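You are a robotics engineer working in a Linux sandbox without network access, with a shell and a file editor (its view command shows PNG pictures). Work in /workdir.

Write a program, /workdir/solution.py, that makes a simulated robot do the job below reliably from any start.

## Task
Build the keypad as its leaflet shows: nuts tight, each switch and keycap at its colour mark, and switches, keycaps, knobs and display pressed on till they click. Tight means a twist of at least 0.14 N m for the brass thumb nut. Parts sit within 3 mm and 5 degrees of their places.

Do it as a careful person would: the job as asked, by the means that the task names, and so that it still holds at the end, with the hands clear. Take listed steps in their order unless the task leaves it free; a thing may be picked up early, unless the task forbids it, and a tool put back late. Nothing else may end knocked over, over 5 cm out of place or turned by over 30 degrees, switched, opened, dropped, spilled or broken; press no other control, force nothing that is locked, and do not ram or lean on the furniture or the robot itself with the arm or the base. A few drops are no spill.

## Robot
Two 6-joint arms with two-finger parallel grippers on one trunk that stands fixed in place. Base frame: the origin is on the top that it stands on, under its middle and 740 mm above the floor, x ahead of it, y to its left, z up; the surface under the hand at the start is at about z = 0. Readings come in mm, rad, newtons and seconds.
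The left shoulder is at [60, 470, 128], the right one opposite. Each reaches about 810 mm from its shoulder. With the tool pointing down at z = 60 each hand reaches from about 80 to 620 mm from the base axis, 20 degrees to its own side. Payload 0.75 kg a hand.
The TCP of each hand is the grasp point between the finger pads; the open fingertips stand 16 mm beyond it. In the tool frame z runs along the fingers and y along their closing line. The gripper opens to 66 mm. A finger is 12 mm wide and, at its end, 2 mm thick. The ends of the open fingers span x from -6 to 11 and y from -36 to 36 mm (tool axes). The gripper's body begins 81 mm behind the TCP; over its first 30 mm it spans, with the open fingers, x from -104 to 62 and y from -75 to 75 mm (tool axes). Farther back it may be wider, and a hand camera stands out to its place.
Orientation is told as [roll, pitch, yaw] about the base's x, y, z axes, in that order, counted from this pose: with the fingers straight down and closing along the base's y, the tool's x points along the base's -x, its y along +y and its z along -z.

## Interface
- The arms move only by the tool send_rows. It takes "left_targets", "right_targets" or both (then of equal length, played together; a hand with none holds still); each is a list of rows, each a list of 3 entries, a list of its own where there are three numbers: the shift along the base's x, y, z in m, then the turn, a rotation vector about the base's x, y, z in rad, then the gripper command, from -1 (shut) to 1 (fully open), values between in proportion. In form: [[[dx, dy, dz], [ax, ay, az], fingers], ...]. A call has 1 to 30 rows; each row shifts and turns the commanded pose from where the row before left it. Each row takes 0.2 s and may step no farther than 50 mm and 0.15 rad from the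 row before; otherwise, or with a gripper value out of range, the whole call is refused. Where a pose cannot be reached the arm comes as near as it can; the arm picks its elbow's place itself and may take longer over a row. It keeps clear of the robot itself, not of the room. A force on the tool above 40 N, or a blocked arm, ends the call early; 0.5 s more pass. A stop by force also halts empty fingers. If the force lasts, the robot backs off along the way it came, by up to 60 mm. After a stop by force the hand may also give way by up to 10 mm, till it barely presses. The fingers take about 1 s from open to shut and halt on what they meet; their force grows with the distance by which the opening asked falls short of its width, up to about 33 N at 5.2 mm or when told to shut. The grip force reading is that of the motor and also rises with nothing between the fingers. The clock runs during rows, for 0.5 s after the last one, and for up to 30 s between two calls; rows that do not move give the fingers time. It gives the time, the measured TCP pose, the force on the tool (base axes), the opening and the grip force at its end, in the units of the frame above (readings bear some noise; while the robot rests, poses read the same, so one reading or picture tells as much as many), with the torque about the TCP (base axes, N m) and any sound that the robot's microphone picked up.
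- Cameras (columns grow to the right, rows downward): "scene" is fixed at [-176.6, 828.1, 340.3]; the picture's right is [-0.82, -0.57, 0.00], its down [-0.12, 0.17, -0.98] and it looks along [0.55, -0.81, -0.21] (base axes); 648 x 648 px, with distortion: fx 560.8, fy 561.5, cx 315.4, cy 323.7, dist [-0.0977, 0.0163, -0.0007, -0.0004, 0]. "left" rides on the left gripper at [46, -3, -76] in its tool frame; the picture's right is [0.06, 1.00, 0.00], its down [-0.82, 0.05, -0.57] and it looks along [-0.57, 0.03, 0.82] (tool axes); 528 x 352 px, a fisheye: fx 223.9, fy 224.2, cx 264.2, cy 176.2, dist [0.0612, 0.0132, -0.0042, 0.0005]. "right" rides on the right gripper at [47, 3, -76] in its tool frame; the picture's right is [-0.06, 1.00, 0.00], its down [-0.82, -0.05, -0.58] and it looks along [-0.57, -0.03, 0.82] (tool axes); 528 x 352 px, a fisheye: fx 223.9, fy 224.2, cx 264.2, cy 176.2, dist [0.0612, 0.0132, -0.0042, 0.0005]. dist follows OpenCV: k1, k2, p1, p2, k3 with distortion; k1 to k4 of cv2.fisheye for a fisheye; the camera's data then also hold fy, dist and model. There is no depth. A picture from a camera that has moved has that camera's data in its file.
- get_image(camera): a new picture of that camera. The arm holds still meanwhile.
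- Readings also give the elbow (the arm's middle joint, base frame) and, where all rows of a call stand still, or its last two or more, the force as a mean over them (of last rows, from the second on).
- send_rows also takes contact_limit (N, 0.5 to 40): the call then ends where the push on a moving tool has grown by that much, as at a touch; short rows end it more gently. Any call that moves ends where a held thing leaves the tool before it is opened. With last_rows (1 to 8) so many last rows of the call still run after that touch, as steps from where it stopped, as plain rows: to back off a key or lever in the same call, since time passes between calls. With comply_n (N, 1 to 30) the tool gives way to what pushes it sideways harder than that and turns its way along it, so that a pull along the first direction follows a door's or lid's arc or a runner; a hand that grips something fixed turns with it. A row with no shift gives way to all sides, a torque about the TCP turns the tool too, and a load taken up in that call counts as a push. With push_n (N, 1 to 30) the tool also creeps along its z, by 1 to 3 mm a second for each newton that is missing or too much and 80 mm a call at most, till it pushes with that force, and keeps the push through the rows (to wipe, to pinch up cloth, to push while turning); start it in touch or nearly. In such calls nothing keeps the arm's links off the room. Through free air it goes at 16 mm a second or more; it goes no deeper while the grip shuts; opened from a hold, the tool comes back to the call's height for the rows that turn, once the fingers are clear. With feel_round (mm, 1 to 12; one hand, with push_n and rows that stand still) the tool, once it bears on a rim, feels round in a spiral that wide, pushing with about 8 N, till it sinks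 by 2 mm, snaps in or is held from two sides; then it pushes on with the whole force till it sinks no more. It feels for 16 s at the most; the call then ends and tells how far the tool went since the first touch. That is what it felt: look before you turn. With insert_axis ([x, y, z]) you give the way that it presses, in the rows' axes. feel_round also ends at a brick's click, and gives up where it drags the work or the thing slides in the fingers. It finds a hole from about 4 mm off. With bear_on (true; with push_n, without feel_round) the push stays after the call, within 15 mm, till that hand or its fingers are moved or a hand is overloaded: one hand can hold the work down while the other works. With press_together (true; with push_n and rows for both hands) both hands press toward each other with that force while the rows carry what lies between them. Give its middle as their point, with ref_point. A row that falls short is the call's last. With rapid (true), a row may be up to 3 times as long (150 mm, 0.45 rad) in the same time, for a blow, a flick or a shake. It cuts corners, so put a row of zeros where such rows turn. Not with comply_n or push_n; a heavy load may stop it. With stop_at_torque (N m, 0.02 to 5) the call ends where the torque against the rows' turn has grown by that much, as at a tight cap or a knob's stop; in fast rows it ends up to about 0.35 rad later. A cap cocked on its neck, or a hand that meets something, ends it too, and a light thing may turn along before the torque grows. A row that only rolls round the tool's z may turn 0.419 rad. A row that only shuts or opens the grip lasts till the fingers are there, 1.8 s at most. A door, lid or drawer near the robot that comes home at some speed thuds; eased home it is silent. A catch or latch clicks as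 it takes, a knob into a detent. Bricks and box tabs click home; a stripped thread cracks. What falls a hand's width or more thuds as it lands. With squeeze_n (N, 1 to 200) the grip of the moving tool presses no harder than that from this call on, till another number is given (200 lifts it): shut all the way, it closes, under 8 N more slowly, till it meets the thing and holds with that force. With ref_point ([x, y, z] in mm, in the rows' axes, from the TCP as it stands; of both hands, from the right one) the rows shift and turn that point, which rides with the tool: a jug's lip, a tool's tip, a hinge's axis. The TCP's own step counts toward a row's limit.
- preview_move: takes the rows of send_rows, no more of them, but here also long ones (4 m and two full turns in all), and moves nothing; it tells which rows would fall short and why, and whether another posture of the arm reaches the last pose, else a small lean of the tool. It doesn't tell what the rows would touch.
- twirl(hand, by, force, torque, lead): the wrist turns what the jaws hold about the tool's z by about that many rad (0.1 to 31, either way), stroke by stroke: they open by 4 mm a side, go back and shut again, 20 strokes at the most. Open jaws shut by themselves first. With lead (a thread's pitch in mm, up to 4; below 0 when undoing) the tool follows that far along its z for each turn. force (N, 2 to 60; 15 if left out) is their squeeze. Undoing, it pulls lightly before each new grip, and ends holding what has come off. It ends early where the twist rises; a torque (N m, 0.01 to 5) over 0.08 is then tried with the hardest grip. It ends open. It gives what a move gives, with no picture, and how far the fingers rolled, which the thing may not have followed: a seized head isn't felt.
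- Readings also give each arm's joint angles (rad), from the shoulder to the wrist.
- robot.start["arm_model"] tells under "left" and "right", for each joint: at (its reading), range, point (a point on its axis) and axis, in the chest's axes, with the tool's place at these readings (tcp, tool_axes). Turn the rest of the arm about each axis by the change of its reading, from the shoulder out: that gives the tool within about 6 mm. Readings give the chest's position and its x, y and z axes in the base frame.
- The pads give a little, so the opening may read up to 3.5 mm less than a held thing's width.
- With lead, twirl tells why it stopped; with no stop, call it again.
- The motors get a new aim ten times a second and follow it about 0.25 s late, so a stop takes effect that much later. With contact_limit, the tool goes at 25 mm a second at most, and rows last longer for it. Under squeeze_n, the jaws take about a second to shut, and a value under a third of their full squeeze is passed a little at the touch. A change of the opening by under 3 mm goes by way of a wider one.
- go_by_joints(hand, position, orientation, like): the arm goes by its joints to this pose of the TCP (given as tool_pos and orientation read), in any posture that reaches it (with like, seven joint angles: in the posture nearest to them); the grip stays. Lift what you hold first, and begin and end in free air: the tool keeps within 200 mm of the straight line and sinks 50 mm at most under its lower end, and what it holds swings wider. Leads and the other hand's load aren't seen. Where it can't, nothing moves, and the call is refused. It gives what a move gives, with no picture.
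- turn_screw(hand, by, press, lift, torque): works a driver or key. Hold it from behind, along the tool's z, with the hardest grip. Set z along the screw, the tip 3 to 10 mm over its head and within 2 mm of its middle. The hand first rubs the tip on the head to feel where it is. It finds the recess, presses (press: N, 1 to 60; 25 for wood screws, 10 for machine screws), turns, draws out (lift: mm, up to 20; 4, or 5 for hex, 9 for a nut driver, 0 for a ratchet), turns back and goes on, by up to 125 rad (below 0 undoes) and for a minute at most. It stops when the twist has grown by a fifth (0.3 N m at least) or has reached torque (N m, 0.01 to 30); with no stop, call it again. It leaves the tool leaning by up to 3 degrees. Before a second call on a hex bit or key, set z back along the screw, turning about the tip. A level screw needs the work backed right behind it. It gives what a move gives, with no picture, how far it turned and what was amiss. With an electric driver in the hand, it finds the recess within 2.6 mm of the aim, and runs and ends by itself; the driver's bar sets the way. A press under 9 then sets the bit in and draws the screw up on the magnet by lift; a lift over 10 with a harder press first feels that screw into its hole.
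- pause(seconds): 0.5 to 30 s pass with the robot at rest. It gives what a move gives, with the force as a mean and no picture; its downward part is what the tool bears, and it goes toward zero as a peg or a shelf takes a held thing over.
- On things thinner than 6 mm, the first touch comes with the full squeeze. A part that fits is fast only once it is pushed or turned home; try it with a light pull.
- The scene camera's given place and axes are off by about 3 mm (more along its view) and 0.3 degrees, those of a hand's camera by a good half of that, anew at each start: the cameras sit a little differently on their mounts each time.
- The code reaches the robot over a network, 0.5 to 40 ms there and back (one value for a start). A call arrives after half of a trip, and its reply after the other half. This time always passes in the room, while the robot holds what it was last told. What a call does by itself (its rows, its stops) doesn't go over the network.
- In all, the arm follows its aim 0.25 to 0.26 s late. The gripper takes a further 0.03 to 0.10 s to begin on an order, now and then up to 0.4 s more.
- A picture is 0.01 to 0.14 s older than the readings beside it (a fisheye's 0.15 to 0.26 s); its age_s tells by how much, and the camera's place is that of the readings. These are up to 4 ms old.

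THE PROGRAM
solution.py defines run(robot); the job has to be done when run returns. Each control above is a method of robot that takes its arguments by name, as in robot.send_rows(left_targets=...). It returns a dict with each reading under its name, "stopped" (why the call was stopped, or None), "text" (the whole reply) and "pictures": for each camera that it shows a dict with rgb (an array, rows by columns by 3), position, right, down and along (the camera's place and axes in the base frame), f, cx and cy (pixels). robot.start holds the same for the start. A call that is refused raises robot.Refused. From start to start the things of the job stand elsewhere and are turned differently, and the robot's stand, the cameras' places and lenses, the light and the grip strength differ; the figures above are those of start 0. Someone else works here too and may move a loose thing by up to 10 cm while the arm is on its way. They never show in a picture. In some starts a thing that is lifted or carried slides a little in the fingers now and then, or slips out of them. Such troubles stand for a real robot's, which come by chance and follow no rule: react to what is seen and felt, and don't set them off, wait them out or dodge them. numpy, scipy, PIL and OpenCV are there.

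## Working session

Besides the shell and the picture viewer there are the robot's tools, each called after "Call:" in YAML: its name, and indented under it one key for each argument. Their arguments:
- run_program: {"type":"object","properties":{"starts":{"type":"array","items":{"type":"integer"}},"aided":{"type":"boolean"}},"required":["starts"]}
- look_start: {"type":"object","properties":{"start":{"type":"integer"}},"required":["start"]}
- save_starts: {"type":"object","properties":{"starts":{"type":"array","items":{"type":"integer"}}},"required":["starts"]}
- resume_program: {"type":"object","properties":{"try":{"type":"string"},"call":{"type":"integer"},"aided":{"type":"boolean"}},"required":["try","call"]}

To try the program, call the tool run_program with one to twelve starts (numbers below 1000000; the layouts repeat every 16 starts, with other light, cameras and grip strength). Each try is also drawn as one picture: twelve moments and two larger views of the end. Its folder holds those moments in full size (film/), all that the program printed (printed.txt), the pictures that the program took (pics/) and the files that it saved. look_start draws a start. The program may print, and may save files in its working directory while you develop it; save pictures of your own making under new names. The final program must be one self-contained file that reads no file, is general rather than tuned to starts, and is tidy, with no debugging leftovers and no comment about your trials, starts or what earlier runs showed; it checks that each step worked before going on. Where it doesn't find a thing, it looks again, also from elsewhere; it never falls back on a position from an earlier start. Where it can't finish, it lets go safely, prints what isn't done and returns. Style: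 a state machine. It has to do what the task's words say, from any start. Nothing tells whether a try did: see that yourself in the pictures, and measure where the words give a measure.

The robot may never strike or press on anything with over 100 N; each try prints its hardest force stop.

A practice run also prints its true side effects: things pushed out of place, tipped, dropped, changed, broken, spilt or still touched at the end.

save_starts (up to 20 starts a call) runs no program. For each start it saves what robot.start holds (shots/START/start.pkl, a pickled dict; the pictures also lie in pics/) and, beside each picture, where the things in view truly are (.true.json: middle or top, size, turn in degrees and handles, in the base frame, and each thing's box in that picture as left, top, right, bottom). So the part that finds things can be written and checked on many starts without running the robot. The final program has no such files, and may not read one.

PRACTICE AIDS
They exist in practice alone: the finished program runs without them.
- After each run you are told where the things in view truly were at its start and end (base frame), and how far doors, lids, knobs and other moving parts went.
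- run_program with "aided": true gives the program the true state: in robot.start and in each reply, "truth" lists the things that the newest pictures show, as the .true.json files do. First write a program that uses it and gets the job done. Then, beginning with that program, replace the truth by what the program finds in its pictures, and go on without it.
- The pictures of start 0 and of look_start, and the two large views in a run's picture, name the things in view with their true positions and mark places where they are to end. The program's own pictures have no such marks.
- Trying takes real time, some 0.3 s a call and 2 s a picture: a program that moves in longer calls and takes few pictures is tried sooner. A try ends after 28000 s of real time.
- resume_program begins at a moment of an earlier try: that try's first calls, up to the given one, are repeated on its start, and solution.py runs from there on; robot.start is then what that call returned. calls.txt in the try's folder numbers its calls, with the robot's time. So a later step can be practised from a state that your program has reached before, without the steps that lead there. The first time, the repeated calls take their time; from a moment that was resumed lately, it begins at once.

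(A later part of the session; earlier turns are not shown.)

```bash
cd /workdir; cat src/m_arm.py src/n_survey.py
```

```text
# ---------------------------------------------------------------- moving an arm

FULL_OPENING = 66.0
TRAVEL_HEIGHT = 90.0
LONGEST_SPAN = 598.0        # from shoulder to wrist
STIFFNESS = np.array([400.0, 400.0, 180.0, 60.0, 60.0, 10.0])     # of the joints, in N m for each rad
LIGHT_PUSH = 9.5            # in N, for a part that has not yet found its hole
UP = np.array([0, 0, 1.0])
GRIPPER_BODY = np.array([(x, sign * y, -81) for x, y in ((-104, 25), (-25, 75), (25, 75), (62, 25)) for sign in (1, -1)])
SIDE_WALL, LEAFLETS = 615.0, 575.0      # the y and the x that the hand's body has to stay within


class Trouble(Exception):
    """A step did not work out."""


def raised(frame, by):
    return pose(by * UP) @ frame


def reach_of(side, points):
    """How far points lie from a shoulder, seen from above."""
    return np.linalg.norm(np.asarray(points)[..., :2] - SHOULDERS[side][:2], axis=-1)


def outward_at(side, frame):
    return unit(np.r_[frame[:2, 3] - SHOULDERS[side][:2], 0])


def span_of(side, tool):
    return np.linalg.norm(apply(tool, (0, 0, -WRIST_TO_TCP)) - SHOULDERS[side])


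def eased(side, tool, longest=LONGEST_SPAN):
    """The pose, leant outward about the TCP as far as it takes to come within the arm's reach."""
    for _ in range(160):
        if span_of(side, tool) > longest:
            tool = nudged(tool, np.r_[0, 0, 0, 0.005 * np.cross(outward_at(side, tool), UP)])
    return tool


def line(start, goal, pace):
    """Poses along the straight way from start to goal, pace mm apart at most."""
    step = step_to(start, goal)
    count = int(np.ceil(max(np.linalg.norm(step[:3]) / pace, np.linalg.norm(step[3:]) / 0.1, 1)))
    return [nudged(start, step * k / count) for k in range(1, count + 1)]


def grip_pose(at, yaw=0.0, lean=0.0):
    """The tool pose that has the middle of the fingertips at this point, leaning about their closing line."""
    return hand_down(at, yaw) @ pose(turn=(0, lean, 0)) @ pose((-FINGER_MIDDLE, 0, -FINGERTIP))


def shortfall(room):
    """The cost of too little room: 0 from a room of 1 up, 1 where there is none."""
    return float(np.sum(np.maximum(1 - np.asarray(room), 0) ** 2))


def strain(side, tool):
    """How near a tool pose comes to the arm's limits and to the room: 0 when easy, above 1 when not to be used."""
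    joints = joints_for(side, tool)
    if joints is None:
        return 100.0
    body = apply(tool, GRIPPER_BODY)
    elbow = abs(SHOULDERS[side][1] + 300 * np.sin(joints[1]) * np.sin(joints[0]))
    to_feet = min(np.linalg.norm(body[:, :2] - middle, axis=1).min() - radius for middle, radius in FEET)
    return shortfall([(LONGEST_SPAN - span_of(side, tool)) / 45, (3.0 - joints[2]) / 0.3, (1.7 - abs(joints[3])) / 0.5,
                      (2.15 - joints[4]) / 0.2, (joints[4] - 0.15) / 0.2, (2.9 - abs(joints[5])) / 0.5,
                      (SIDE_WALL - 15 - elbow) / 40, (SIDE_WALL - np.abs(body[:, 1]).max()) / 30,
                      (body[:, 2].min() - 28) / 15, to_feet / 25, (LEAFLETS - body[:, 0].max()) / 50])


def sweep(side, start, goal, pace):
    """Poses between two poses, along which all joints turn evenly."""
    ends = [joints_for(side, eased(side, frame)) for frame in (start, goal)]
    if any(joints is None for joints in ends):
        raise Trouble(f"the {side} arm does not reach there")

    def poses(count):
        return [chain(side, joints)[0] for joints in np.linspace(*ends, count + 1)]

    coarse = poses(8)
    steps = np.linalg.norm(np.reshape([step_to(a, b) for a, b in zip(coarse, coarse[1:])], (8, 2, 3)), axis=2)
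    return poses(int(np.ceil(8 * np.max(steps / (pace, 0.135)) + 1e-6)))[1:]


def way_out(side, frame):
    """Two poses that lead from near the robot's feet to where the hand can turn freely."""
    drawn_out = pose(outward_at(side, frame) * max(260 - reach_of(side, frame[:3, 3]), 0)) @ frame
    swing = pose(SHOULDERS[side], (0, 0, 0.05 * np.sign(SHOULDERS[side][1]))) @ pose(-SHOULDERS[side])
    swung = drawn_out
    while np.linalg.norm(swung[:2, 3]) < 200:
        swung = swing @ swung
    return [drawn_out, swung]


class Arm:
    """One arm with its camera. Goals are true poses; the calibration turns them into commands."""

    def __init__(self, robot, side):
        self.robot, self.side = robot, side
        self.calibration = Calibration(side)
        self.gains = (1, 1, 1)
        self.reply = robot.start
        self.aim = self.read_pose()     # the commanded pose
        self.sure_of_aim = False
        self.lag = np.zeros(6)          # how far the joints stay behind their aim at the end of a descent
        self.gap = FULL_OPENING
        self.sounds = ""

    def reading(self, name):
        return np.array(self.reply[f"{self.side}_{name}"])

    def read_pose(self):
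        frame = hand_down(self.reading("tool_pos"))
        frame[:3, :3] = Rotation.from_euler("xyz", self.reading("orientation")).as_matrix() @ frame[:3, :3]
        return frame

    def true_pose(self):
        return self.calibration.to_true(self.read_pose())

    def to_read(self, goal):
        for longest in (604, 598, 590, 580):
            read = self.calibration.to_read(eased(self.side, goal, longest))
            if read is not None:
                return eased(self.side, read)
        raise Trouble(f"the {self.side} arm does not reach there")

    def listen(self, reply):
        self.sounds += "".join(row for row in reply["text"].splitlines() if row.startswith("heard"))
        return reply

    def clicked(self):
        """Whether something has snapped in and has not popped out again."""
        return self.sounds.rfind("snap") > self.sounds.rfind("pop")

    def look(self):
        picture = self.listen(self.robot.get_image(camera=self.side))["pictures"][self.side]
        return View(picture, self.calibration, float(self.reading("opening")), self.gains)

    def rows(self, aims):
        fingers = float(np.clip(2 * self.gap / FULL_OPENING - 1, -1, 1))
        steps = [step_to(a, b) for a, b in zip([self.aim] + aims, aims)]
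        return {f"{self.side}_targets": [[(step[:3] / 1000).tolist(), step[3:].tolist(), fingers] for step in steps]}

    def follow(self, aims, **options):
        """Sends one row for each commanded pose. Returns why the arm stopped early, if it did."""
        for begin in range(0, len(aims), 30):
            batch = [eased(self.side, aim) for aim in aims[begin:begin + 30]]
            self.reply = self.listen(self.robot.send_rows(**self.rows(batch), **options))
            stopped = self.reply["stopped"] or ("out of reach" if "out of reach" in self.reply["text"] else None)
            if stopped:
                self.aim, self.sure_of_aim = self.read_pose(), False
                return stopped
            self.aim = batch[-1]
        return None

    def take_command(self):
        """Makes the commanded pose a known one again; the hand has to be in free air."""
        aim = eased(self.side, raised(self.read_pose(), 10))
        orientation = Rotation.from_matrix((aim @ hand_down((0, 0, 0)))[:3, :3]).as_euler("xyz")
        self.reply = self.robot.go_by_joints(hand=self.side, position=aim[:3, 3].tolist(),
                                             orientation=orientation.tolist(),
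                                             like=self.reading("joint angles").tolist())
        self.aim, self.sure_of_aim = aim, True

    def move(self, aims):
        stopped = self.follow(aims)
        if stopped:
            raise Trouble(f"the {self.side} arm was stopped on its way: {stopped}")

    def shift(self, step, pace=20.0, rest=0, **options):
        """Shifts (and turns) the commanded pose in a straight line."""
        aims = line(self.aim, nudged(self.aim, np.r_[step, np.zeros(6 - len(step))]), pace)
        return self.follow(aims + aims[-1:] * rest, **options)

    def rise(self, by, pace=15.0):
        """Lifts the hand into free air."""
        self.shift(by * UP, pace, rest=2)
        if not self.sure_of_aim:
            self.take_command()

    def way_to(self, aim, over, pace):
        """Commanded poses that lead up to the height over, across, and down to the aim."""
        start, end = (eased(self.side, raised(frame, max(over - frame[2, 3], 0))) for frame in (self.aim, aim))
        stops = [start, end]
        if np.linalg.norm(step_to(start, end) / (90, 90, 500, 0.4, 0.4, 0.4)) > 1:
            stops[1:1] = way_out(self.side, start) + way_out(self.side, end)[::-1]
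        aims = line(self.aim, start, 25) if start[2, 3] > self.aim[2, 3] + 1 else []
        for before, after in zip(stops, stops[1:]):
            aims += [] if np.allclose(before, after) else sweep(self.side, before, after, pace)
        return aims + (line(end, aim, 25) if end[2, 3] > aim[2, 3] + 1 else [aim])

    def can_go(self, goal):
        """Whether the way to this pose keeps clear of the robot itself."""
        aims = self.way_to(self.to_read(goal), TRAVEL_HEIGHT, 40.0)
        if all(np.linalg.norm(aim[:2, 3] - middle) > radius + 150 for aim in aims for middle, radius in FEET):
            return True
        rows = self.rows(aims[::-(1 + len(aims) // 30)][::-1])
        return "every row is in reach" in self.robot.preview_move(**rows)["text"]

    def go(self, goal, over=TRAVEL_HEIGHT, pace=40.0):
        """Comes to rest at about this pose, crossing at the height over or higher."""
        aims = self.way_to(self.to_read(goal), over, pace)
        self.move(aims + aims[-1:] * 3)

    def land(self, goal, tolerance=0.5, over=0.0, pace=40.0, attempts=4):
        """Comes down onto this pose, and again until it is within tolerance. Returns the step that is left.

        Coming from a leaning, turned pose above, all joints take up their friction the same way each time."""
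        read = self.to_read(goal)
        for attempt in range(attempts):
            aim = nudged(read, self.lag)
            above = nudged(aim, np.r_[32 * UP, 0.05 * outward_at(self.side, read) + 0.03 * UP])
            way = self.way_to(above, over, pace) if over and not attempt else line(self.aim, above, 20)
            self.move(way + [above] * 2 + line(above, raised(aim, 11), 7) + line(raised(aim, 11), aim, 3) + [aim] * 2)
            miss = step_to(self.read_pose(), read)
            self.lag = self.lag + miss * (0.6 if attempt else 1)
            if np.linalg.norm(miss * (1, 1, 0.25, 30, 30, 60)) < tolerance * (1 + attempt / 4):
                break
        return miss

    def arrive(self, goal, over=TRAVEL_HEIGHT, pace=40.0):
        """Comes down onto a pose in free air at a new place, and learns the joints' lag there."""
        self.lag = np.zeros(6)
        self.land(goal, over=over, pace=pace, attempts=1)

    def sink_to(self, height, beyond=3.0):
        """Lowers the tool to this true height, aiming at most beyond mm deeper. Returns how far above it stays."""
        left = self.true_pose()[2, 3] - height
        room = left + beyond
        while left > 0.5 and room > 0.3:
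            step = min(max(left - 0.7, 0.8), room)
            self.move(line(self.aim, raised(self.aim, -step), 3.0) + [raised(self.aim, -step)])
            room, left = room - step, self.true_pose()[2, 3] - height
        return left

    def set_gap(self, gap, squeeze=200):
        self.gap = min(gap, FULL_OPENING)
        self.follow([self.aim] * 2, squeeze_n=squeeze)

    def holds(self, width):
        return self.gap == 0 and max(width - 4, 2) < self.reading("opening") < width + 2

    def roll(self, by, step=0.41, **options):
        """Turns the tool about its own axis. Returns why it stopped early, if it did."""
        count = int(np.ceil(abs(by) / step))
        aims = [self.aim @ level((0, 0, 0), by * k / count) for k in range(1, count + 1)]
        return self.follow(aims + aims[-1:] * 2, **options)

    def roll_to(self, angle, step=0.41, **options):
        return self.roll(angle - joints_for(self.side, self.aim)[5], step, **options)

    def push(self):
        return float(self.reading("contact_force")[2])

    def twist(self):
        return float(self.reading("torque")[2])

    def feel_down(self, depth, force=3.0):
        """Lowers the tool until it just bears on something, by this depth at most. Returns whether it does."""
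        free, top = self.push(), self.read_pose()[2, 3]
        lead = self.aim[2, 3] - top
        while top - self.read_pose()[2, 3] < depth:
            self.move([raised(self.aim, -2.5)] * 3)
            lost = lead - (self.aim[2, 3] - self.read_pose()[2, 3])
            if self.push() - free > force and lost > 1 or lost > 8:
                log('    felt after %.1f lost %.1f push %.1f'%(top-self.read_pose()[2,3],lost,self.push()-free))  #dbg
                self.move([raised(self.aim, lost)] * 2)
                return True
        return False

    def press(self, force, depth, lightly=0.0):
        """Bears straight down until something snaps, up to this force and depth, and eases off again.

        Over the first mm of the way, as many as lightly tells, it gives only a light push."""
        start, free, top = self.aim, self.push(), self.read_pose()[2, 3]
        joints = joints_for(self.side, start)
        tool, axes, places = chain(self.side, joints)
        # Under a load the soft joints would also push sideways, unless the aim gives way with them.
        bent = joints - np.cross(axes, tool[:3, 3] - places)[:, 2] / 1000 / STIFFNESS
        give = step_to(start, chain(self.side, bent)[0]) * (1, 1, 0, 1, 1, 1)
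        load = 0.0
        seen = []  #dbg
        for sunk in np.arange(2.5, depth + 1.5 * force, 2.5):
            if self.follow([nudged(raised(start, -sunk), 0.45 * max(load - 6, 0) * give)] * 3):
                return
            load, down = self.push() - free, top - self.read_pose()[2, 3]
            seen.append('%.1f/%.0f'%(down,load))  #dbg
            if self.clicked() or load > (force if down > lightly else LIGHT_PUSH) or down > depth:
                break
        log('    press lightly %.1f'%lightly,*seen)  #dbg
        self.move(line(self.aim, raised(start, -down), 8.0))

    def feel_round(self, force):
        """Seeks the hole under the part in the hand and pushes the part into it."""
        self.follow([self.aim] * 30, push_n=force, feel_round=3)
        self.aim, self.sure_of_aim = self.read_pose(), False


# ---------------------------------------------------------------- looking over the bench

# Where each hand looks from, as x, y, z and yaw.
SURVEYS = {
    "left": [(400, 290, 150, 0), (290, 290, 150, 0), (300, 290, 90, 1.57), (380, 250, 90, 0.3), (400, 130, 150, 0),
             (330, 250, 100, -1.57), (330, 100, 150, -1.57), (280, 20, 130, -1.57), (200, 120, 150, -1.57),
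             (250, 280, 100, -2.9), (250, 100, 130, -0.5), (300, 400, 150, 0)],
    "right": [(330, -430, 150, 0), (400, -300, 150, 0), (400, -150, 150, 0), (300, -30, 150, 0.6),
              (330, -60, 130, 1.57), (230, -60, 150, 1.57), (230, -170, 150, 1.57), (230, -300, 150, 1.57),
              (260, -420, 150, 1.57), (250, -330, 100, 2.9), (200, -170, 100, 2.9), (300, -250, 80, 1.57),
              (320, -220, 80, 0), (330, -300, 80, -1.57), (200, -250, 150, -1.57), (260, -480, 150, -1.57)]}
# The height at which each hand sees things of a strong colour, and how unsure that is.
COLOUR_HEIGHTS = {
    "left": {"pink": (22, 1), "orange": (25, 2), "green": (16, 8)},
    "right": {"red": (13, 3), "yellow": (13, 2), "green": (13, 3), "blue": (13, 3), "orange": (25, 2), "purple": (12, 3)}}
TOUCH_PLACES = np.array([(230, -340, 0), (410, -340, 0), (420, -60, 0), (230, -60, 0)])


def look_from(arm, stops):
    """Takes a picture from each stop."""
    views = []
    for *at, yaw in stops:
        arm.go(hand_down(at, yaw), over=75)
        views.append(arm.look())
    return views


def align(arm, views, touches=()):
    align_views(arm.calibration, views, COLOUR_HEIGHTS[arm.side], touches)
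    for view in views:
        view.refresh(arm.gains)


def calibrate(arm):
    """Looks over the arm's side of the bench and fits the calibration to the pictures, which it returns."""
    arm.gap = FULL_OPENING
    arm.take_command()
    views = look_from(arm, SURVEYS[arm.side])
    fit_mount(arm.calibration, views)
    arm.gains = white_balance(views)
    for view in views:
        view.refresh(arm.gains)
    align(arm, views)
    return views


def touch_mat(arm, spots):
    """Touches the mat with the shut fingers at each spot. Returns the joint angles of the touches that met it."""
    arm.gap, touches = 0, []
    for spot in spots:
        arm.arrive(grip_pose(spot + 20 * UP), over=70)
        touched = arm.feel_down(30)
        log('  touch',spot.round(),touched,'%.1f'%(apply(arm.true_pose(),(FINGER_MIDDLE,0,FINGERTIP))[2]-MAT_TOP))  #dbg
        if touched and apply(arm.true_pose(), (FINGER_MIDDLE, 0, FINGERTIP))[2] < MAT_TOP + 8:
            touches.append(joints_for(arm.side, arm.read_pose()))
    arm.rise(40)
    arm.gap = FULL_OPENING
    return touches


def park(arm):
    *at, yaw = SURVEYS[arm.side][-1]
    arm.go(hand_down(at, yaw), over=110)


def look_at(arm, at, height, earlier=()):
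    """Takes a picture of this point from the easiest pose whose camera is well away from those of earlier views."""
    options = []
    for yaw, lean, back in product(np.arange(12) * np.pi / 6, (0, 0.25, 0.5), (0, 35, 70)):
        tool = grip_pose(at + height * UP, yaw, lean) @ pose((back, 0, 0))
        camera = apply(tool, arm.calibration.mount[:3, 3])
        cost = strain(arm.side, tool) + lean + back / 60 + 0.02 * np.linalg.norm(turn_of(tool @ inverse(arm.aim)))
        options.append((cost + shortfall([np.linalg.norm(camera - view.camera[:3, 3]) / 80 for view in earlier]) * 3, tool))
    for cost, tool in sorted(options, key=first)[:12]:
        if cost < 3 and arm.can_go(tool):
            arm.go(tool)
            return arm.look()
    raise Trouble(f"the {arm.side} hand cannot look at {at.round()}")
```

```bash
cd /workdir; cat src/o_plan.py src/d_boards.py
```

```text
# ---------------------------------------------------------------- choosing grips and places

# For each kind of part: how high above its underside the fingertips take it; the height of its underside in the
# case's frame where it first meets its seat, where it has surely found it and where it is home; the hardest push.
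Fitting = namedtuple("Fitting", "tips entry found home force")
FITTINGS = {"nut": Fitting(4, STUD_TOP, 20, 16.6, 0), "switch": Fitting(7.5, 16.6, 14.3, 11.6, 16),
            "cap": Fitting(3.5, 26.6, 21.3, 22.6, 14), "display": Fitting(3, 15.6, 13.8, 11.6, 16),
            "knob": Fitting(4, 29, 26, 20, 18)}
TIGHT = 0.14            # the twist of a tight nut, in N m
NUT_OFF_MIDDLE = 2.5    # a nut is held nearer to the tool's axis than the middle of the fingertips is
# part is the pose of the part, tool that of the tool in the part's frame; direct grips are fit for mounting it.
Grip = namedtuple("Grip", "cost part tool width gap direct")
# end is -1 or 1 along the case, grip the tool's pose in the case's frame, way the poses that the case goes through.
Drag = namedtuple("Drag", "worth side end grip way")


def clearance(points, boxes):
    """How far the points stay from the table and from boxes, each a pose and two corners; below 0 inside."""
    least = points[:, 2].min()
    for frame, (low, high) in boxes:
        local = (points - frame[:3, 3]) @ frame[:3, :3]
        beyond = np.maximum(low - local, local - high)
        least = min(least, np.min(np.linalg.norm(np.maximum(beyond, 0), axis=1) + np.minimum(beyond.max(axis=1), 0)))
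    return least


def finger_ends(gap):
    """Points on the outside of the fingers' ends, in the tool's frame."""
    rings = [(16.2, -1.4, 8.5, 2), (9, -4, 10, 5), (2, -6.5, 11.3, 8), (-10, -11, 13.7, 13.5)]
    return np.array([(x, sign * (gap / 2 + y), z) for z, back, front, thick in rings
                     for x in np.linspace(back, front, 3) for y in (0, thick) for sign in (1, -1)])


def crowding(tool, gap, boxes):
    """The cost of the fingers and the gripper's body coming near to other things."""
    return shortfall([clearance(apply(tool, finger_ends(gap)), boxes) / 2.2, clearance(apply(tool, GRIPPER_BODY), boxes) / 12])


def grips(side, kind, frame, boxes):
    """The ways to take hold of a small part, the best first."""
    shape, options = SHAPES[kind], []
    if not shape.period and tilt_of(frame) > 0.1:
        frame = frame @ level((0, 0, 0), np.arctan2(-frame[2, 0], frame[2, 1]))
    for quarter in np.arange(0, 3.99, 1 if shape.period else 1 / 3):
        lengthwise = kind == "display" and quarter % 2 == 1
        part = frame @ level((0, 0, 0), (quarter - lengthwise) * np.pi / 2)
        width = shape.size[0 if lengthwise else 1]
        tools = [(grip_pose(shape.middle, lengthwise * np.pi / 2, lean) @ pose((0, 0, depth)), 1 + abs(lean) - depth / 8, False)
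                 for lean in np.radians(range(-150, 151, 10)) for depth in (3, 1, -1)]
        if tilt_of(frame) < 0.12 and lengthwise == (kind == "display"):
            tool = grip_pose(FITTINGS[kind].tips * UP, lengthwise * np.pi / 2)
            tools.append((tool @ pose((NUT_OFF_MIDDLE * (kind == "nut"), 0, 0)), 0, True))
        for tool, cost, direct in tools:
            if (part @ tool)[2, 2] < -0.6:
                cost += 2 * strain(side, part @ tool) + 2 * abs((part @ tool)[2, 1])
                options += [Grip(cost + crowding(part @ tool, width + room, boxes) + extra, part, tool, width, width + room, direct)
                            for room, extra in ((15, 0), (7, 0.4)) if cost < 6]
    return sorted(options, key=first)


def setting_down(side, kind, held, at, boxes):
    """The tool pose that sets a held part down on this point as nearly upright as the arm can."""
    options = []
    for yaw, lean in product(np.arange(12) * np.pi / 6, np.arange(-0.85, 0.66, 0.05)):
        tool = grip_pose(at, yaw, lean)
        lowest = min(SHAPES[kind].lowest(tool @ held), apply(tool, finger_ends(20))[:, 2].min())
        tool = raised(tool, at[2] - lowest)
        cost = 3 * tilt_of(tool @ held) + strain(side, tool) + strain(side, raised(tool, 60))
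        options.append((cost + shortfall([clearance(apply(tool, GRIPPER_BODY), boxes) / 15]), tool))
    return min(options, key=first)[1]


def board_grips():
    """The tool poses that hold a board by its long edges, with the nearer hole in the camera's view."""
    return [grip_pose((-32 * np.cos(yaw), 0, -1.5), yaw) for yaw in (0, np.pi)]


def board_view(frame, tool):
    """The tool pose from which to look at a board that is taken or laid down with this grip."""
    return raised(frame @ tool @ pose((40, 0, 0)), 42)


def by_header(tool):
    """The same grip, moved onto the header of the circuit board."""
    return pose(HEADER.mean(axis=0) - 3.5 * UP - apply(tool, (FINGER_MIDDLE, 0, FINGERTIP))) @ tool


def away_from_mat(view, board, frame):
    """For a board on the table with the mat's edge close along one side, the way off it (-1 or 1 across); else 0."""
    near, far = (grey_share(view, apply(frame, [(x, sign * (board.size[1] / 2 + 11), 5) for x in range(-60, 61, 5)]))
                 for sign in (-1, 1))
    return np.sign(near - far) if frame[2, 3] < 4.5 and abs(near - far) > 0.3 else 0


def footprint(board, frame):
    return apply(frame, square(*board.size[:2]))


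def awkwardness(case, boards_left, mat):
    """How badly the case lies for the arms that have to work on it."""
    ends = apply(case, [(x, y + CIRCUIT.seat[1], 0) for x, y in ENCODERS])
    room = [(575 - reach_of("right", ends).max()) / 35, (ends[:, 0].min() - 150) / 40, (440 - ends[:, 0].max()) / 30,
            (min(inside(mat, corner) for corner in footprint(CASE, case)) + 15) / 20]
    if boards_left:
        room.append((575 - reach_of("left", apply(case, [(0, 0, 0), (0, STUD_Y, 0)])).max()) / 30)
    return shortfall(room)


def beside_case(case, points):
    """How far points lie outside the case, seen from above."""
    local = (np.reshape(points, (-1, 3)) - case[:3, 3]) @ case[:3, :2]
    return np.linalg.norm(np.maximum(np.abs(local) - CASE.size[:2] / 2, 0), axis=1)


def dragged(case, end, goal):
    """The poses that the case goes through as the stud at one end (-1 or 1) is lifted and led to its goal.

    The feet at the other end trail behind it, like the wheel of a barrow."""
    stud, feet = (end * STUD_X[1], STUD_Y, 0), (-end * 110, 0, 0)
    frames = [level(case[:3, 3], yaw_of(case))]
    start = apply(frames[0], stud)
    stop = np.r_[apply(goal, stud)[:2], start[2]]
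    for at in np.linspace(start, stop, 2 + int(np.linalg.norm(stop - start) / 8))[1:]:
        before, after = (complex(*(point - apply(frames[-1], feet))[:2]) for point in (apply(frames[-1], stud), at))
        frames.append(level(at, yaw_of(frames[-1]) + np.angle(after / before)) @ pose(-np.array(stud)))
    return frames


def next_drag(case, goal, mat, side_in_use):
    """The drag that brings the case nearest to its goal, an end that hangs over the mat's edge first; or None."""
    options = []
    for side, end, yaw in product(SHOULDERS, (-1, 1), (0, np.pi)):
        grip = grip_pose((end * STUD_X[1], STUD_Y, CASE.size[2]), yaw)
        way = list(takewhile(lambda frame: span_of(side, frame @ grip) < 612 and strain(side, eased(side, frame @ grip, 585)) < 1,
                             dragged(case, end, goal)))
        if len(way) > 2:
            overhang = max(25 - inside(mat, apply(case, (end * 110, 0, 0))), 0)
            ease = 4 * (side == side_in_use) + 0.5 * end * np.cos(yaw) - 3 * min(strain(side, case @ grip), 2)
            options.append(Drag(len(way) + overhang + ease, side, end, grip, way))
    return max(options, key=first, default=None)


def in_the_way(way, goal, points):
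    """Which small parts, given by their middles, the case would touch on this way or crowd at its goal."""
    return (np.min([beside_case(frame, points) for frame in way], axis=0) < 22) | (beside_case(goal, points) < 32)


def place_for_case(case, boards_left, mat, boards, parts):
    """A pose for the case that the arms reach well and that keeps clear of boards and parts, given as points."""
    options = []
    for x, y, yaw in product(range(250, 371, 10), range(-110, 41, 10), np.radians(range(-60, 61, 10))):
        goal = level((x, y, case[2, 3]), yaw_of(case) + wrap(yaw - yaw_of(case), np.pi))
        way = np.linalg.norm(step_to(case, goal) * (1, 1, 0, 0, 0, 100))
        near_boards = shortfall(beside_case(goal, boards).min(initial=100) / 15 - 0.5)
        options.append((awkwardness(goal, boards_left, mat) + near_boards + way / 3000, goal))
    options = [(cost + 0.15 * in_the_way(line(case, goal, 20), goal, parts).sum(), goal) for cost, goal in sorted(options, key=first)[:100]]
    return min(options, key=first)[1]


# ---------------------------------------------------------------- the large parts, followed by their outlines

def score_image(view, name):
    """An image that is high on things of this look and low around them."""
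    if name not in view.scores:
        red, green, blue = cv2.split(view.rgb)
        brightest = np.maximum(np.maximum(red, green), blue)
        greenness = 2 * np.maximum(green - np.maximum(red, blue), 0)
        view.scores.update(green=greenness, plain=-greenness,
                           pink=np.maximum(np.minimum(red - green, 3 * (blue - green) + 30), 0),
                           orange=np.maximum(red - green / 2 - blue / 2, 0), bright=brightest, dark=-brightest)
    return view.scores[name]


def square(length, width, height=0.0, middle=(0, 0)):
    corners = np.array([(-1, -1), (1, -1), (1, 1), (-1, 1)]) * (length / 2, width / 2) + middle
    return np.c_[corners, np.full(4, height)]


def circle(diameter, height, middle=(0, 0)):
    angles = np.arange(18) * np.pi / 9
    return np.c_[diameter / 2 * np.c_[np.cos(angles), np.sin(angles)] + middle, np.full(18, height)]


def block(ring, bottom):
    """The lowest and the highest corner of the box under a ring."""
    return np.array([np.r_[ring.min(axis=0)[:2], bottom], ring.max(axis=0)])


class Outline:
    """Points on the top edge of a solid or of a hole in it; the look tells the solid from what lies beside it."""

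    def __init__(self, look, ring, depth=0.0, hole=False, step=3.0):
        self.look, self.ring, self.depth, self.hole, self.step = look, ring, depth, hole, step
        ring = ring[::-1] if hole else ring
        if len(ring) == 4:
            self.points, self.directions = trace(np.vstack([ring, ring[:1]]), step, margin=1.5)
        else:
            self.points, self.directions = ring, unit(np.roll(ring, -1, axis=0) - np.roll(ring, 1, axis=0))
        self.outward = np.cross(self.directions, (0, 0, 1))

    def shifted(self, by):
        return Outline(self.look, self.ring + by, self.depth, self.hole, self.step)


class Board:
    """A large flat part.

    seat is its origin in the case's frame, blocks hide its outlines, and areas are (look, ring, weight) for the
    search from above."""

    def __init__(self, name, size, seat, outlines, blocks, areas):
        self.name, self.size, self.seat = name, np.array(size, float), np.array(seat, float)
        self.outlines, self.blocks, self.areas = outlines, blocks, areas
        top = square(*size)
        self.rim = trace(np.vstack([top, top[:1]]), 10.0)[0]


NEAR, WIDE = (6, 4, 3, 2, 2), (16, 12, 8, 6, 4, 3, 2, 2)    # how far edges are sought, in pixels, round by round
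COLOURS = ("red", "brown", "blue", "white", "green", "yellow")
KEY_X = dict(zip(COLOURS, (np.arange(6) - 2.5) * 19.05))
RACK_TOP, CASE_FEET = 20.0, 2.0
STUD_X, STUD_Y, STUD_TOP = (-76, 76), -15.0, 22.0
ENCODERS = [(-104, 14), (104, 14)]
RIM = square(244, 6, 15.5, (0, 32))
MARKS = {colour: square(14.2, 5.5, 2, (x, -12.2)) for colour, x in KEY_X.items()}
HEADER = square(12, 5, 5.6, (0, 16))
COMPONENTS = [HEADER, square(10, 10, 2.8, (-57, 18))] + [square(12, 12, 8.1, at) for at in ENCODERS]
INSET = np.array([(0.3,), (-0.3,)])     # keeps a block from hiding its own outline
CASE = Board("case", (244, 70, 10), (0, 0, 0),
             [Outline("dark", square(244, 70, 10), 10), Outline("orange", RIM, 5.5)],
             [block(RIM, 10) + INSET],
             [("dark", square(244, 64, 10, (0, -3)), 1), ("orange", RIM, 10)])
CIRCUIT = Board("circuit board", (232, 56, 1.6), (0, STUD_Y + 13, 10),
                [Outline("green", square(232, 56, 1.6), 1.6)]
                + [Outline("plain", ring, ring[0, 2] - 1.6, step=2.0) for ring in COMPONENTS]
                + [Outline("green", circle(5.8, 1.6, (x, -13)), 1.6, hole=True) for x in STUD_X],
                [block(ring, 1) + INSET for ring in COMPONENTS] + [block(square(7, 7, 20, at), 2) for at in ENCODERS],
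                [("green", square(232, 56, 1.6), 1)] + [("green", ring, -6) for ring in COMPONENTS])
DAMPER = Board("damper", (172, 28, 3), (0, STUD_Y, 11.6),
               [Outline("pink", square(172, 28, 3), 3), Outline("pink", square(112.6, 16.6, 3), 3, hole=True)]
               + [Outline("pink", circle(5.8, 3, (x, 0)), 3, hole=True) for x in STUD_X], [],
               [("pink", square(172, 28, 3), 1), ("pink", square(112, 16, 3), -1.5)])
PLATE = Board("switch plate", (176, 31, 2), (0, STUD_Y, 14.6),
              [Outline("dark", square(176, 31, 2), 2)]
              + [Outline("bright", ring, step=1.5) for colour, ring in MARKS.items() if colour != "brown"], [],
              [("dark", square(176, 31, 2), 1), ("dark", square(190, 45, 2), -0.4)]
              + [(colour, MARKS[colour], 10) for colour in ("red", "blue", "green", "yellow")])
BOARDS = (CIRCUIT, DAMPER, PLATE)


def stack(boards, blocks=()):
    """The case with these boards on it, as one part."""
    outlines, blocks = list(CASE.outlines), CASE.blocks + list(blocks)
    for board in boards:
        blocks += [entry + board.seat for entry in board.blocks]
        blocks.append(block(square(*board.size), 0) + board.seat + INSET)
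        shown = {CIRCUIT: board.outlines[:-2], DAMPER: board.outlines[:PLATE not in boards], PLATE: board.outlines[1:]}[board]
        outlines += [outline.shifted(board.seat) for outline in shown]
    areas = [("green", square(232, 56, 11.6, CIRCUIT.seat[:2]), 1), ("orange", RIM, 10),
             ("green", square(*PLATE.size, PLATE.seat[:2]), -1)]
    return Board("keypad", CASE.size, CASE.seat, outlines, blocks, areas if boards else CASE.areas)


def hidden(eye, points, blocks):
    """Which points the blocks hide from the eye."""
    result = np.zeros(len(points), bool)
    toward = eye - points
    toward[np.abs(toward) < 1e-6] = 1e-6
    for low, high in blocks:
        first, second = (low - points) / toward, (high - points) / toward
        enter, leave = np.minimum(first, second).max(axis=1), np.maximum(first, second).min(axis=1)
        result |= (enter < leave) & (leave > 0.01) & (enter < 1)
    return result


def measure_outlines(view, board, frame, reach):
    """Finds the outlines near where they are expected.

    Returns the points in the part's frame, where the picture has them, weighted edge normals, whether they lie on
    edges that run along or across the part, and how many points of either sort should have shown."""
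    eye = apply(inverse(frame), view.camera[:3, 3])
    rows, expected = [], 0
    for outline in board.outlines:
        # Where a side shows, a narrow one blurs into the top edge; of a wide one the lower edge is taken.
        drop = np.outer((np.sum((eye - outline.points) * outline.outward, axis=1) > 0) * outline.depth, (0, 0, 1))
        directions = outline.directions @ frame[:3, :3].T
        pixels, normals = view.edge_normals(apply(frame, outline.points), directions)
        side = np.abs(np.sum((view.project(apply(frame, outline.points - drop)) - pixels) * normals, axis=1))
        wide = (side > 5) | (outline.look in ("dark", "plain"))
        points = outline.points - drop * np.where(wide, 1, 0.5)[:, None]
        pixels, normals = view.edge_normals(apply(frame, points), directions)
        offsets, strength = find_edges(score_image(view, outline.look), pixels, normals, reach)
        found = pixels + normals * offsets[:, None]
        usable = ~hidden(eye, points, board.blocks) & near_camera(view, apply(frame, points), 2.2)
        usable &= view.shows(found - 2.5 * normals) & view.shows(found + 2.5 * normals)
        sorts = np.abs(outline.directions[:, :2]) > 0.7
        expected += sorts[usable].sum(axis=0)
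        usable &= (strength > 10) & (np.abs(offsets) < reach)
        weights = 1 / np.hypot(1, np.where(wide, np.minimum(side, 1.5), side))
        rows.append((points[usable], found[usable], (normals * weights[:, None])[usable], sorts[usable]))
    return [np.vstack(column) for column in zip(*rows)] + [expected]


def follow_outlines(views, board, frame, spreads, reaches=(8, 6, 4, 3, 2, 2)):
    """Fits a part's pose to pictures; spreads tells how far it may be off, in the part's own axes.

    Returns the pose, and the shares of its lengthwise and of its crosswise edges that the pictures bear out."""
    step = np.zeros(6)
    for reach in reaches:
        measured = [measure_outlines(view, board, frame @ pose(step[:3], step[3:]), reach) for view in views]

        def misses(values):
            trial = frame @ pose(values[:3], values[3:])
            return np.concatenate([np.sum((view.project(apply(trial, points)) - found) * normals, axis=1)
                                   for view, (points, found, normals, *_) in zip(views, measured)])

        for _ in range(2):
            errors, slopes = jacobian(misses, step, [0.01] * 3 + [1e-4] * 3)
            step = step + robust_step(slopes, errors, reach / 4, step, np.array(spreads) / 3)
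    good = np.vstack([entry[3] for entry in measured])[np.abs(errors) < 0.8].sum(axis=0)
    follow_outlines.last=(good,sum(entry[4] for entry in measured))  #dbg
    return frame @ pose(step[:3], step[3:]), good / (5 + sum(entry[4] for entry in measured))


def look_mask(view, look):
    """1 where a picture has this look, below 0 where it has not."""
    if look == "dark":
        return np.clip((105 + score_image(view, look)) / 20, -1, 1) * ~colour_mask(view.rgb, "green").astype(bool)
    if look in ("green", "pink"):
        return np.clip((score_image(view, look) - 22) / 12, -1, 1)
    return 1.2 * cv2.dilate(colour_mask(view.rgb, look), np.ones((3, 3), np.uint8)).astype(np.float32) - 0.2


def seen_from_above(views, images, grid):
    """The mean of the images where they show the grid's points, and the sum of their weights."""
    total, weights = 0, 0
    for view, image in zip(views, images):
        pixels = view.project(grid)
        weight = view.shows(pixels) & near_camera(view, grid, 1.5)
        weight = weight * (view.camera[2, 3] - grid[..., 2]) / np.linalg.norm(grid - view.camera[:3, 3], axis=-1)
        total, weights = total + (sample(image, pixels).T * weight.T ** 2).T, weights + weight ** 2
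    return (total.T / (weights.T + 1e-3)).T.astype(np.float32), weights


def search_board(views, board, floor, region=BENCH):
    """The score and the pose of the best match for a part that lies on a floor of this height."""
    cell, reach = 2.0, 66
    grid = ground_grid(region[0], region[1], floor + board.areas[0][1][0, 2] + 1, cell)
    evidence = {look: seen_from_above(views, [look_mask(view, look) for view in views], grid)[0]
                for look in {area[0] for area in board.areas}}
    best = []
    for yaw in np.radians(np.arange(0, 360, 4)):
        score = 0
        for look, image in evidence.items():
            kernel = np.zeros((2 * reach + 1, 2 * reach + 1), np.float32)
            for _, ring, weight in (area for area in board.areas if area[0] == look):
                corners = np.round((apply(level((0, 0, 0), yaw), ring)[:, 1::-1] / cell + reach) * 8).astype(np.int32)
                kernel += weight * cv2.fillConvexPoly(np.zeros_like(kernel), corners, 1, shift=3)
            score = score + cv2.filter2D(image, -1, kernel, borderType=cv2.BORDER_CONSTANT)
        at = np.unravel_index(np.argmax(score), score.shape)
        best.append((score[at], level(np.r_[grid[at][:2], floor], yaw)))
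    return max(best, key=lambda entry: entry[0])


def locate(views, board, floors, region):
    """Searches pictures for a large part, which may lean. Returns its pose and how well that is borne out."""
    leans = board in BOARDS
    spreads, found = (8, 8, 10, 0.45 if leans else 0.01, 0.05 if leans else 0.01, 0.05), []
    for floor in floors:
        seed = search_board(views, board, floor, region)[1]
        for roll in (0, 0.45, -0.45) if leans else (0,):
            found += [follow_outlines(views, board, seed @ level((0, 0, 0), yaw) @ pose(turn=(roll, 0, 0)), spreads, WIDE[1:])
                      for yaw in (0, np.pi)]
            frame, shares = max(found, key=lambda entry: min(entry[1]))
            if min(shares) > 0.48:
                log('  locate',board.name,len(found),ps(frame),shares.round(2))  #dbg
                return frame, shares
    log('  locate (poor)',board.name,ps(frame),shares.round(2))  #dbg
    return frame, shares
```

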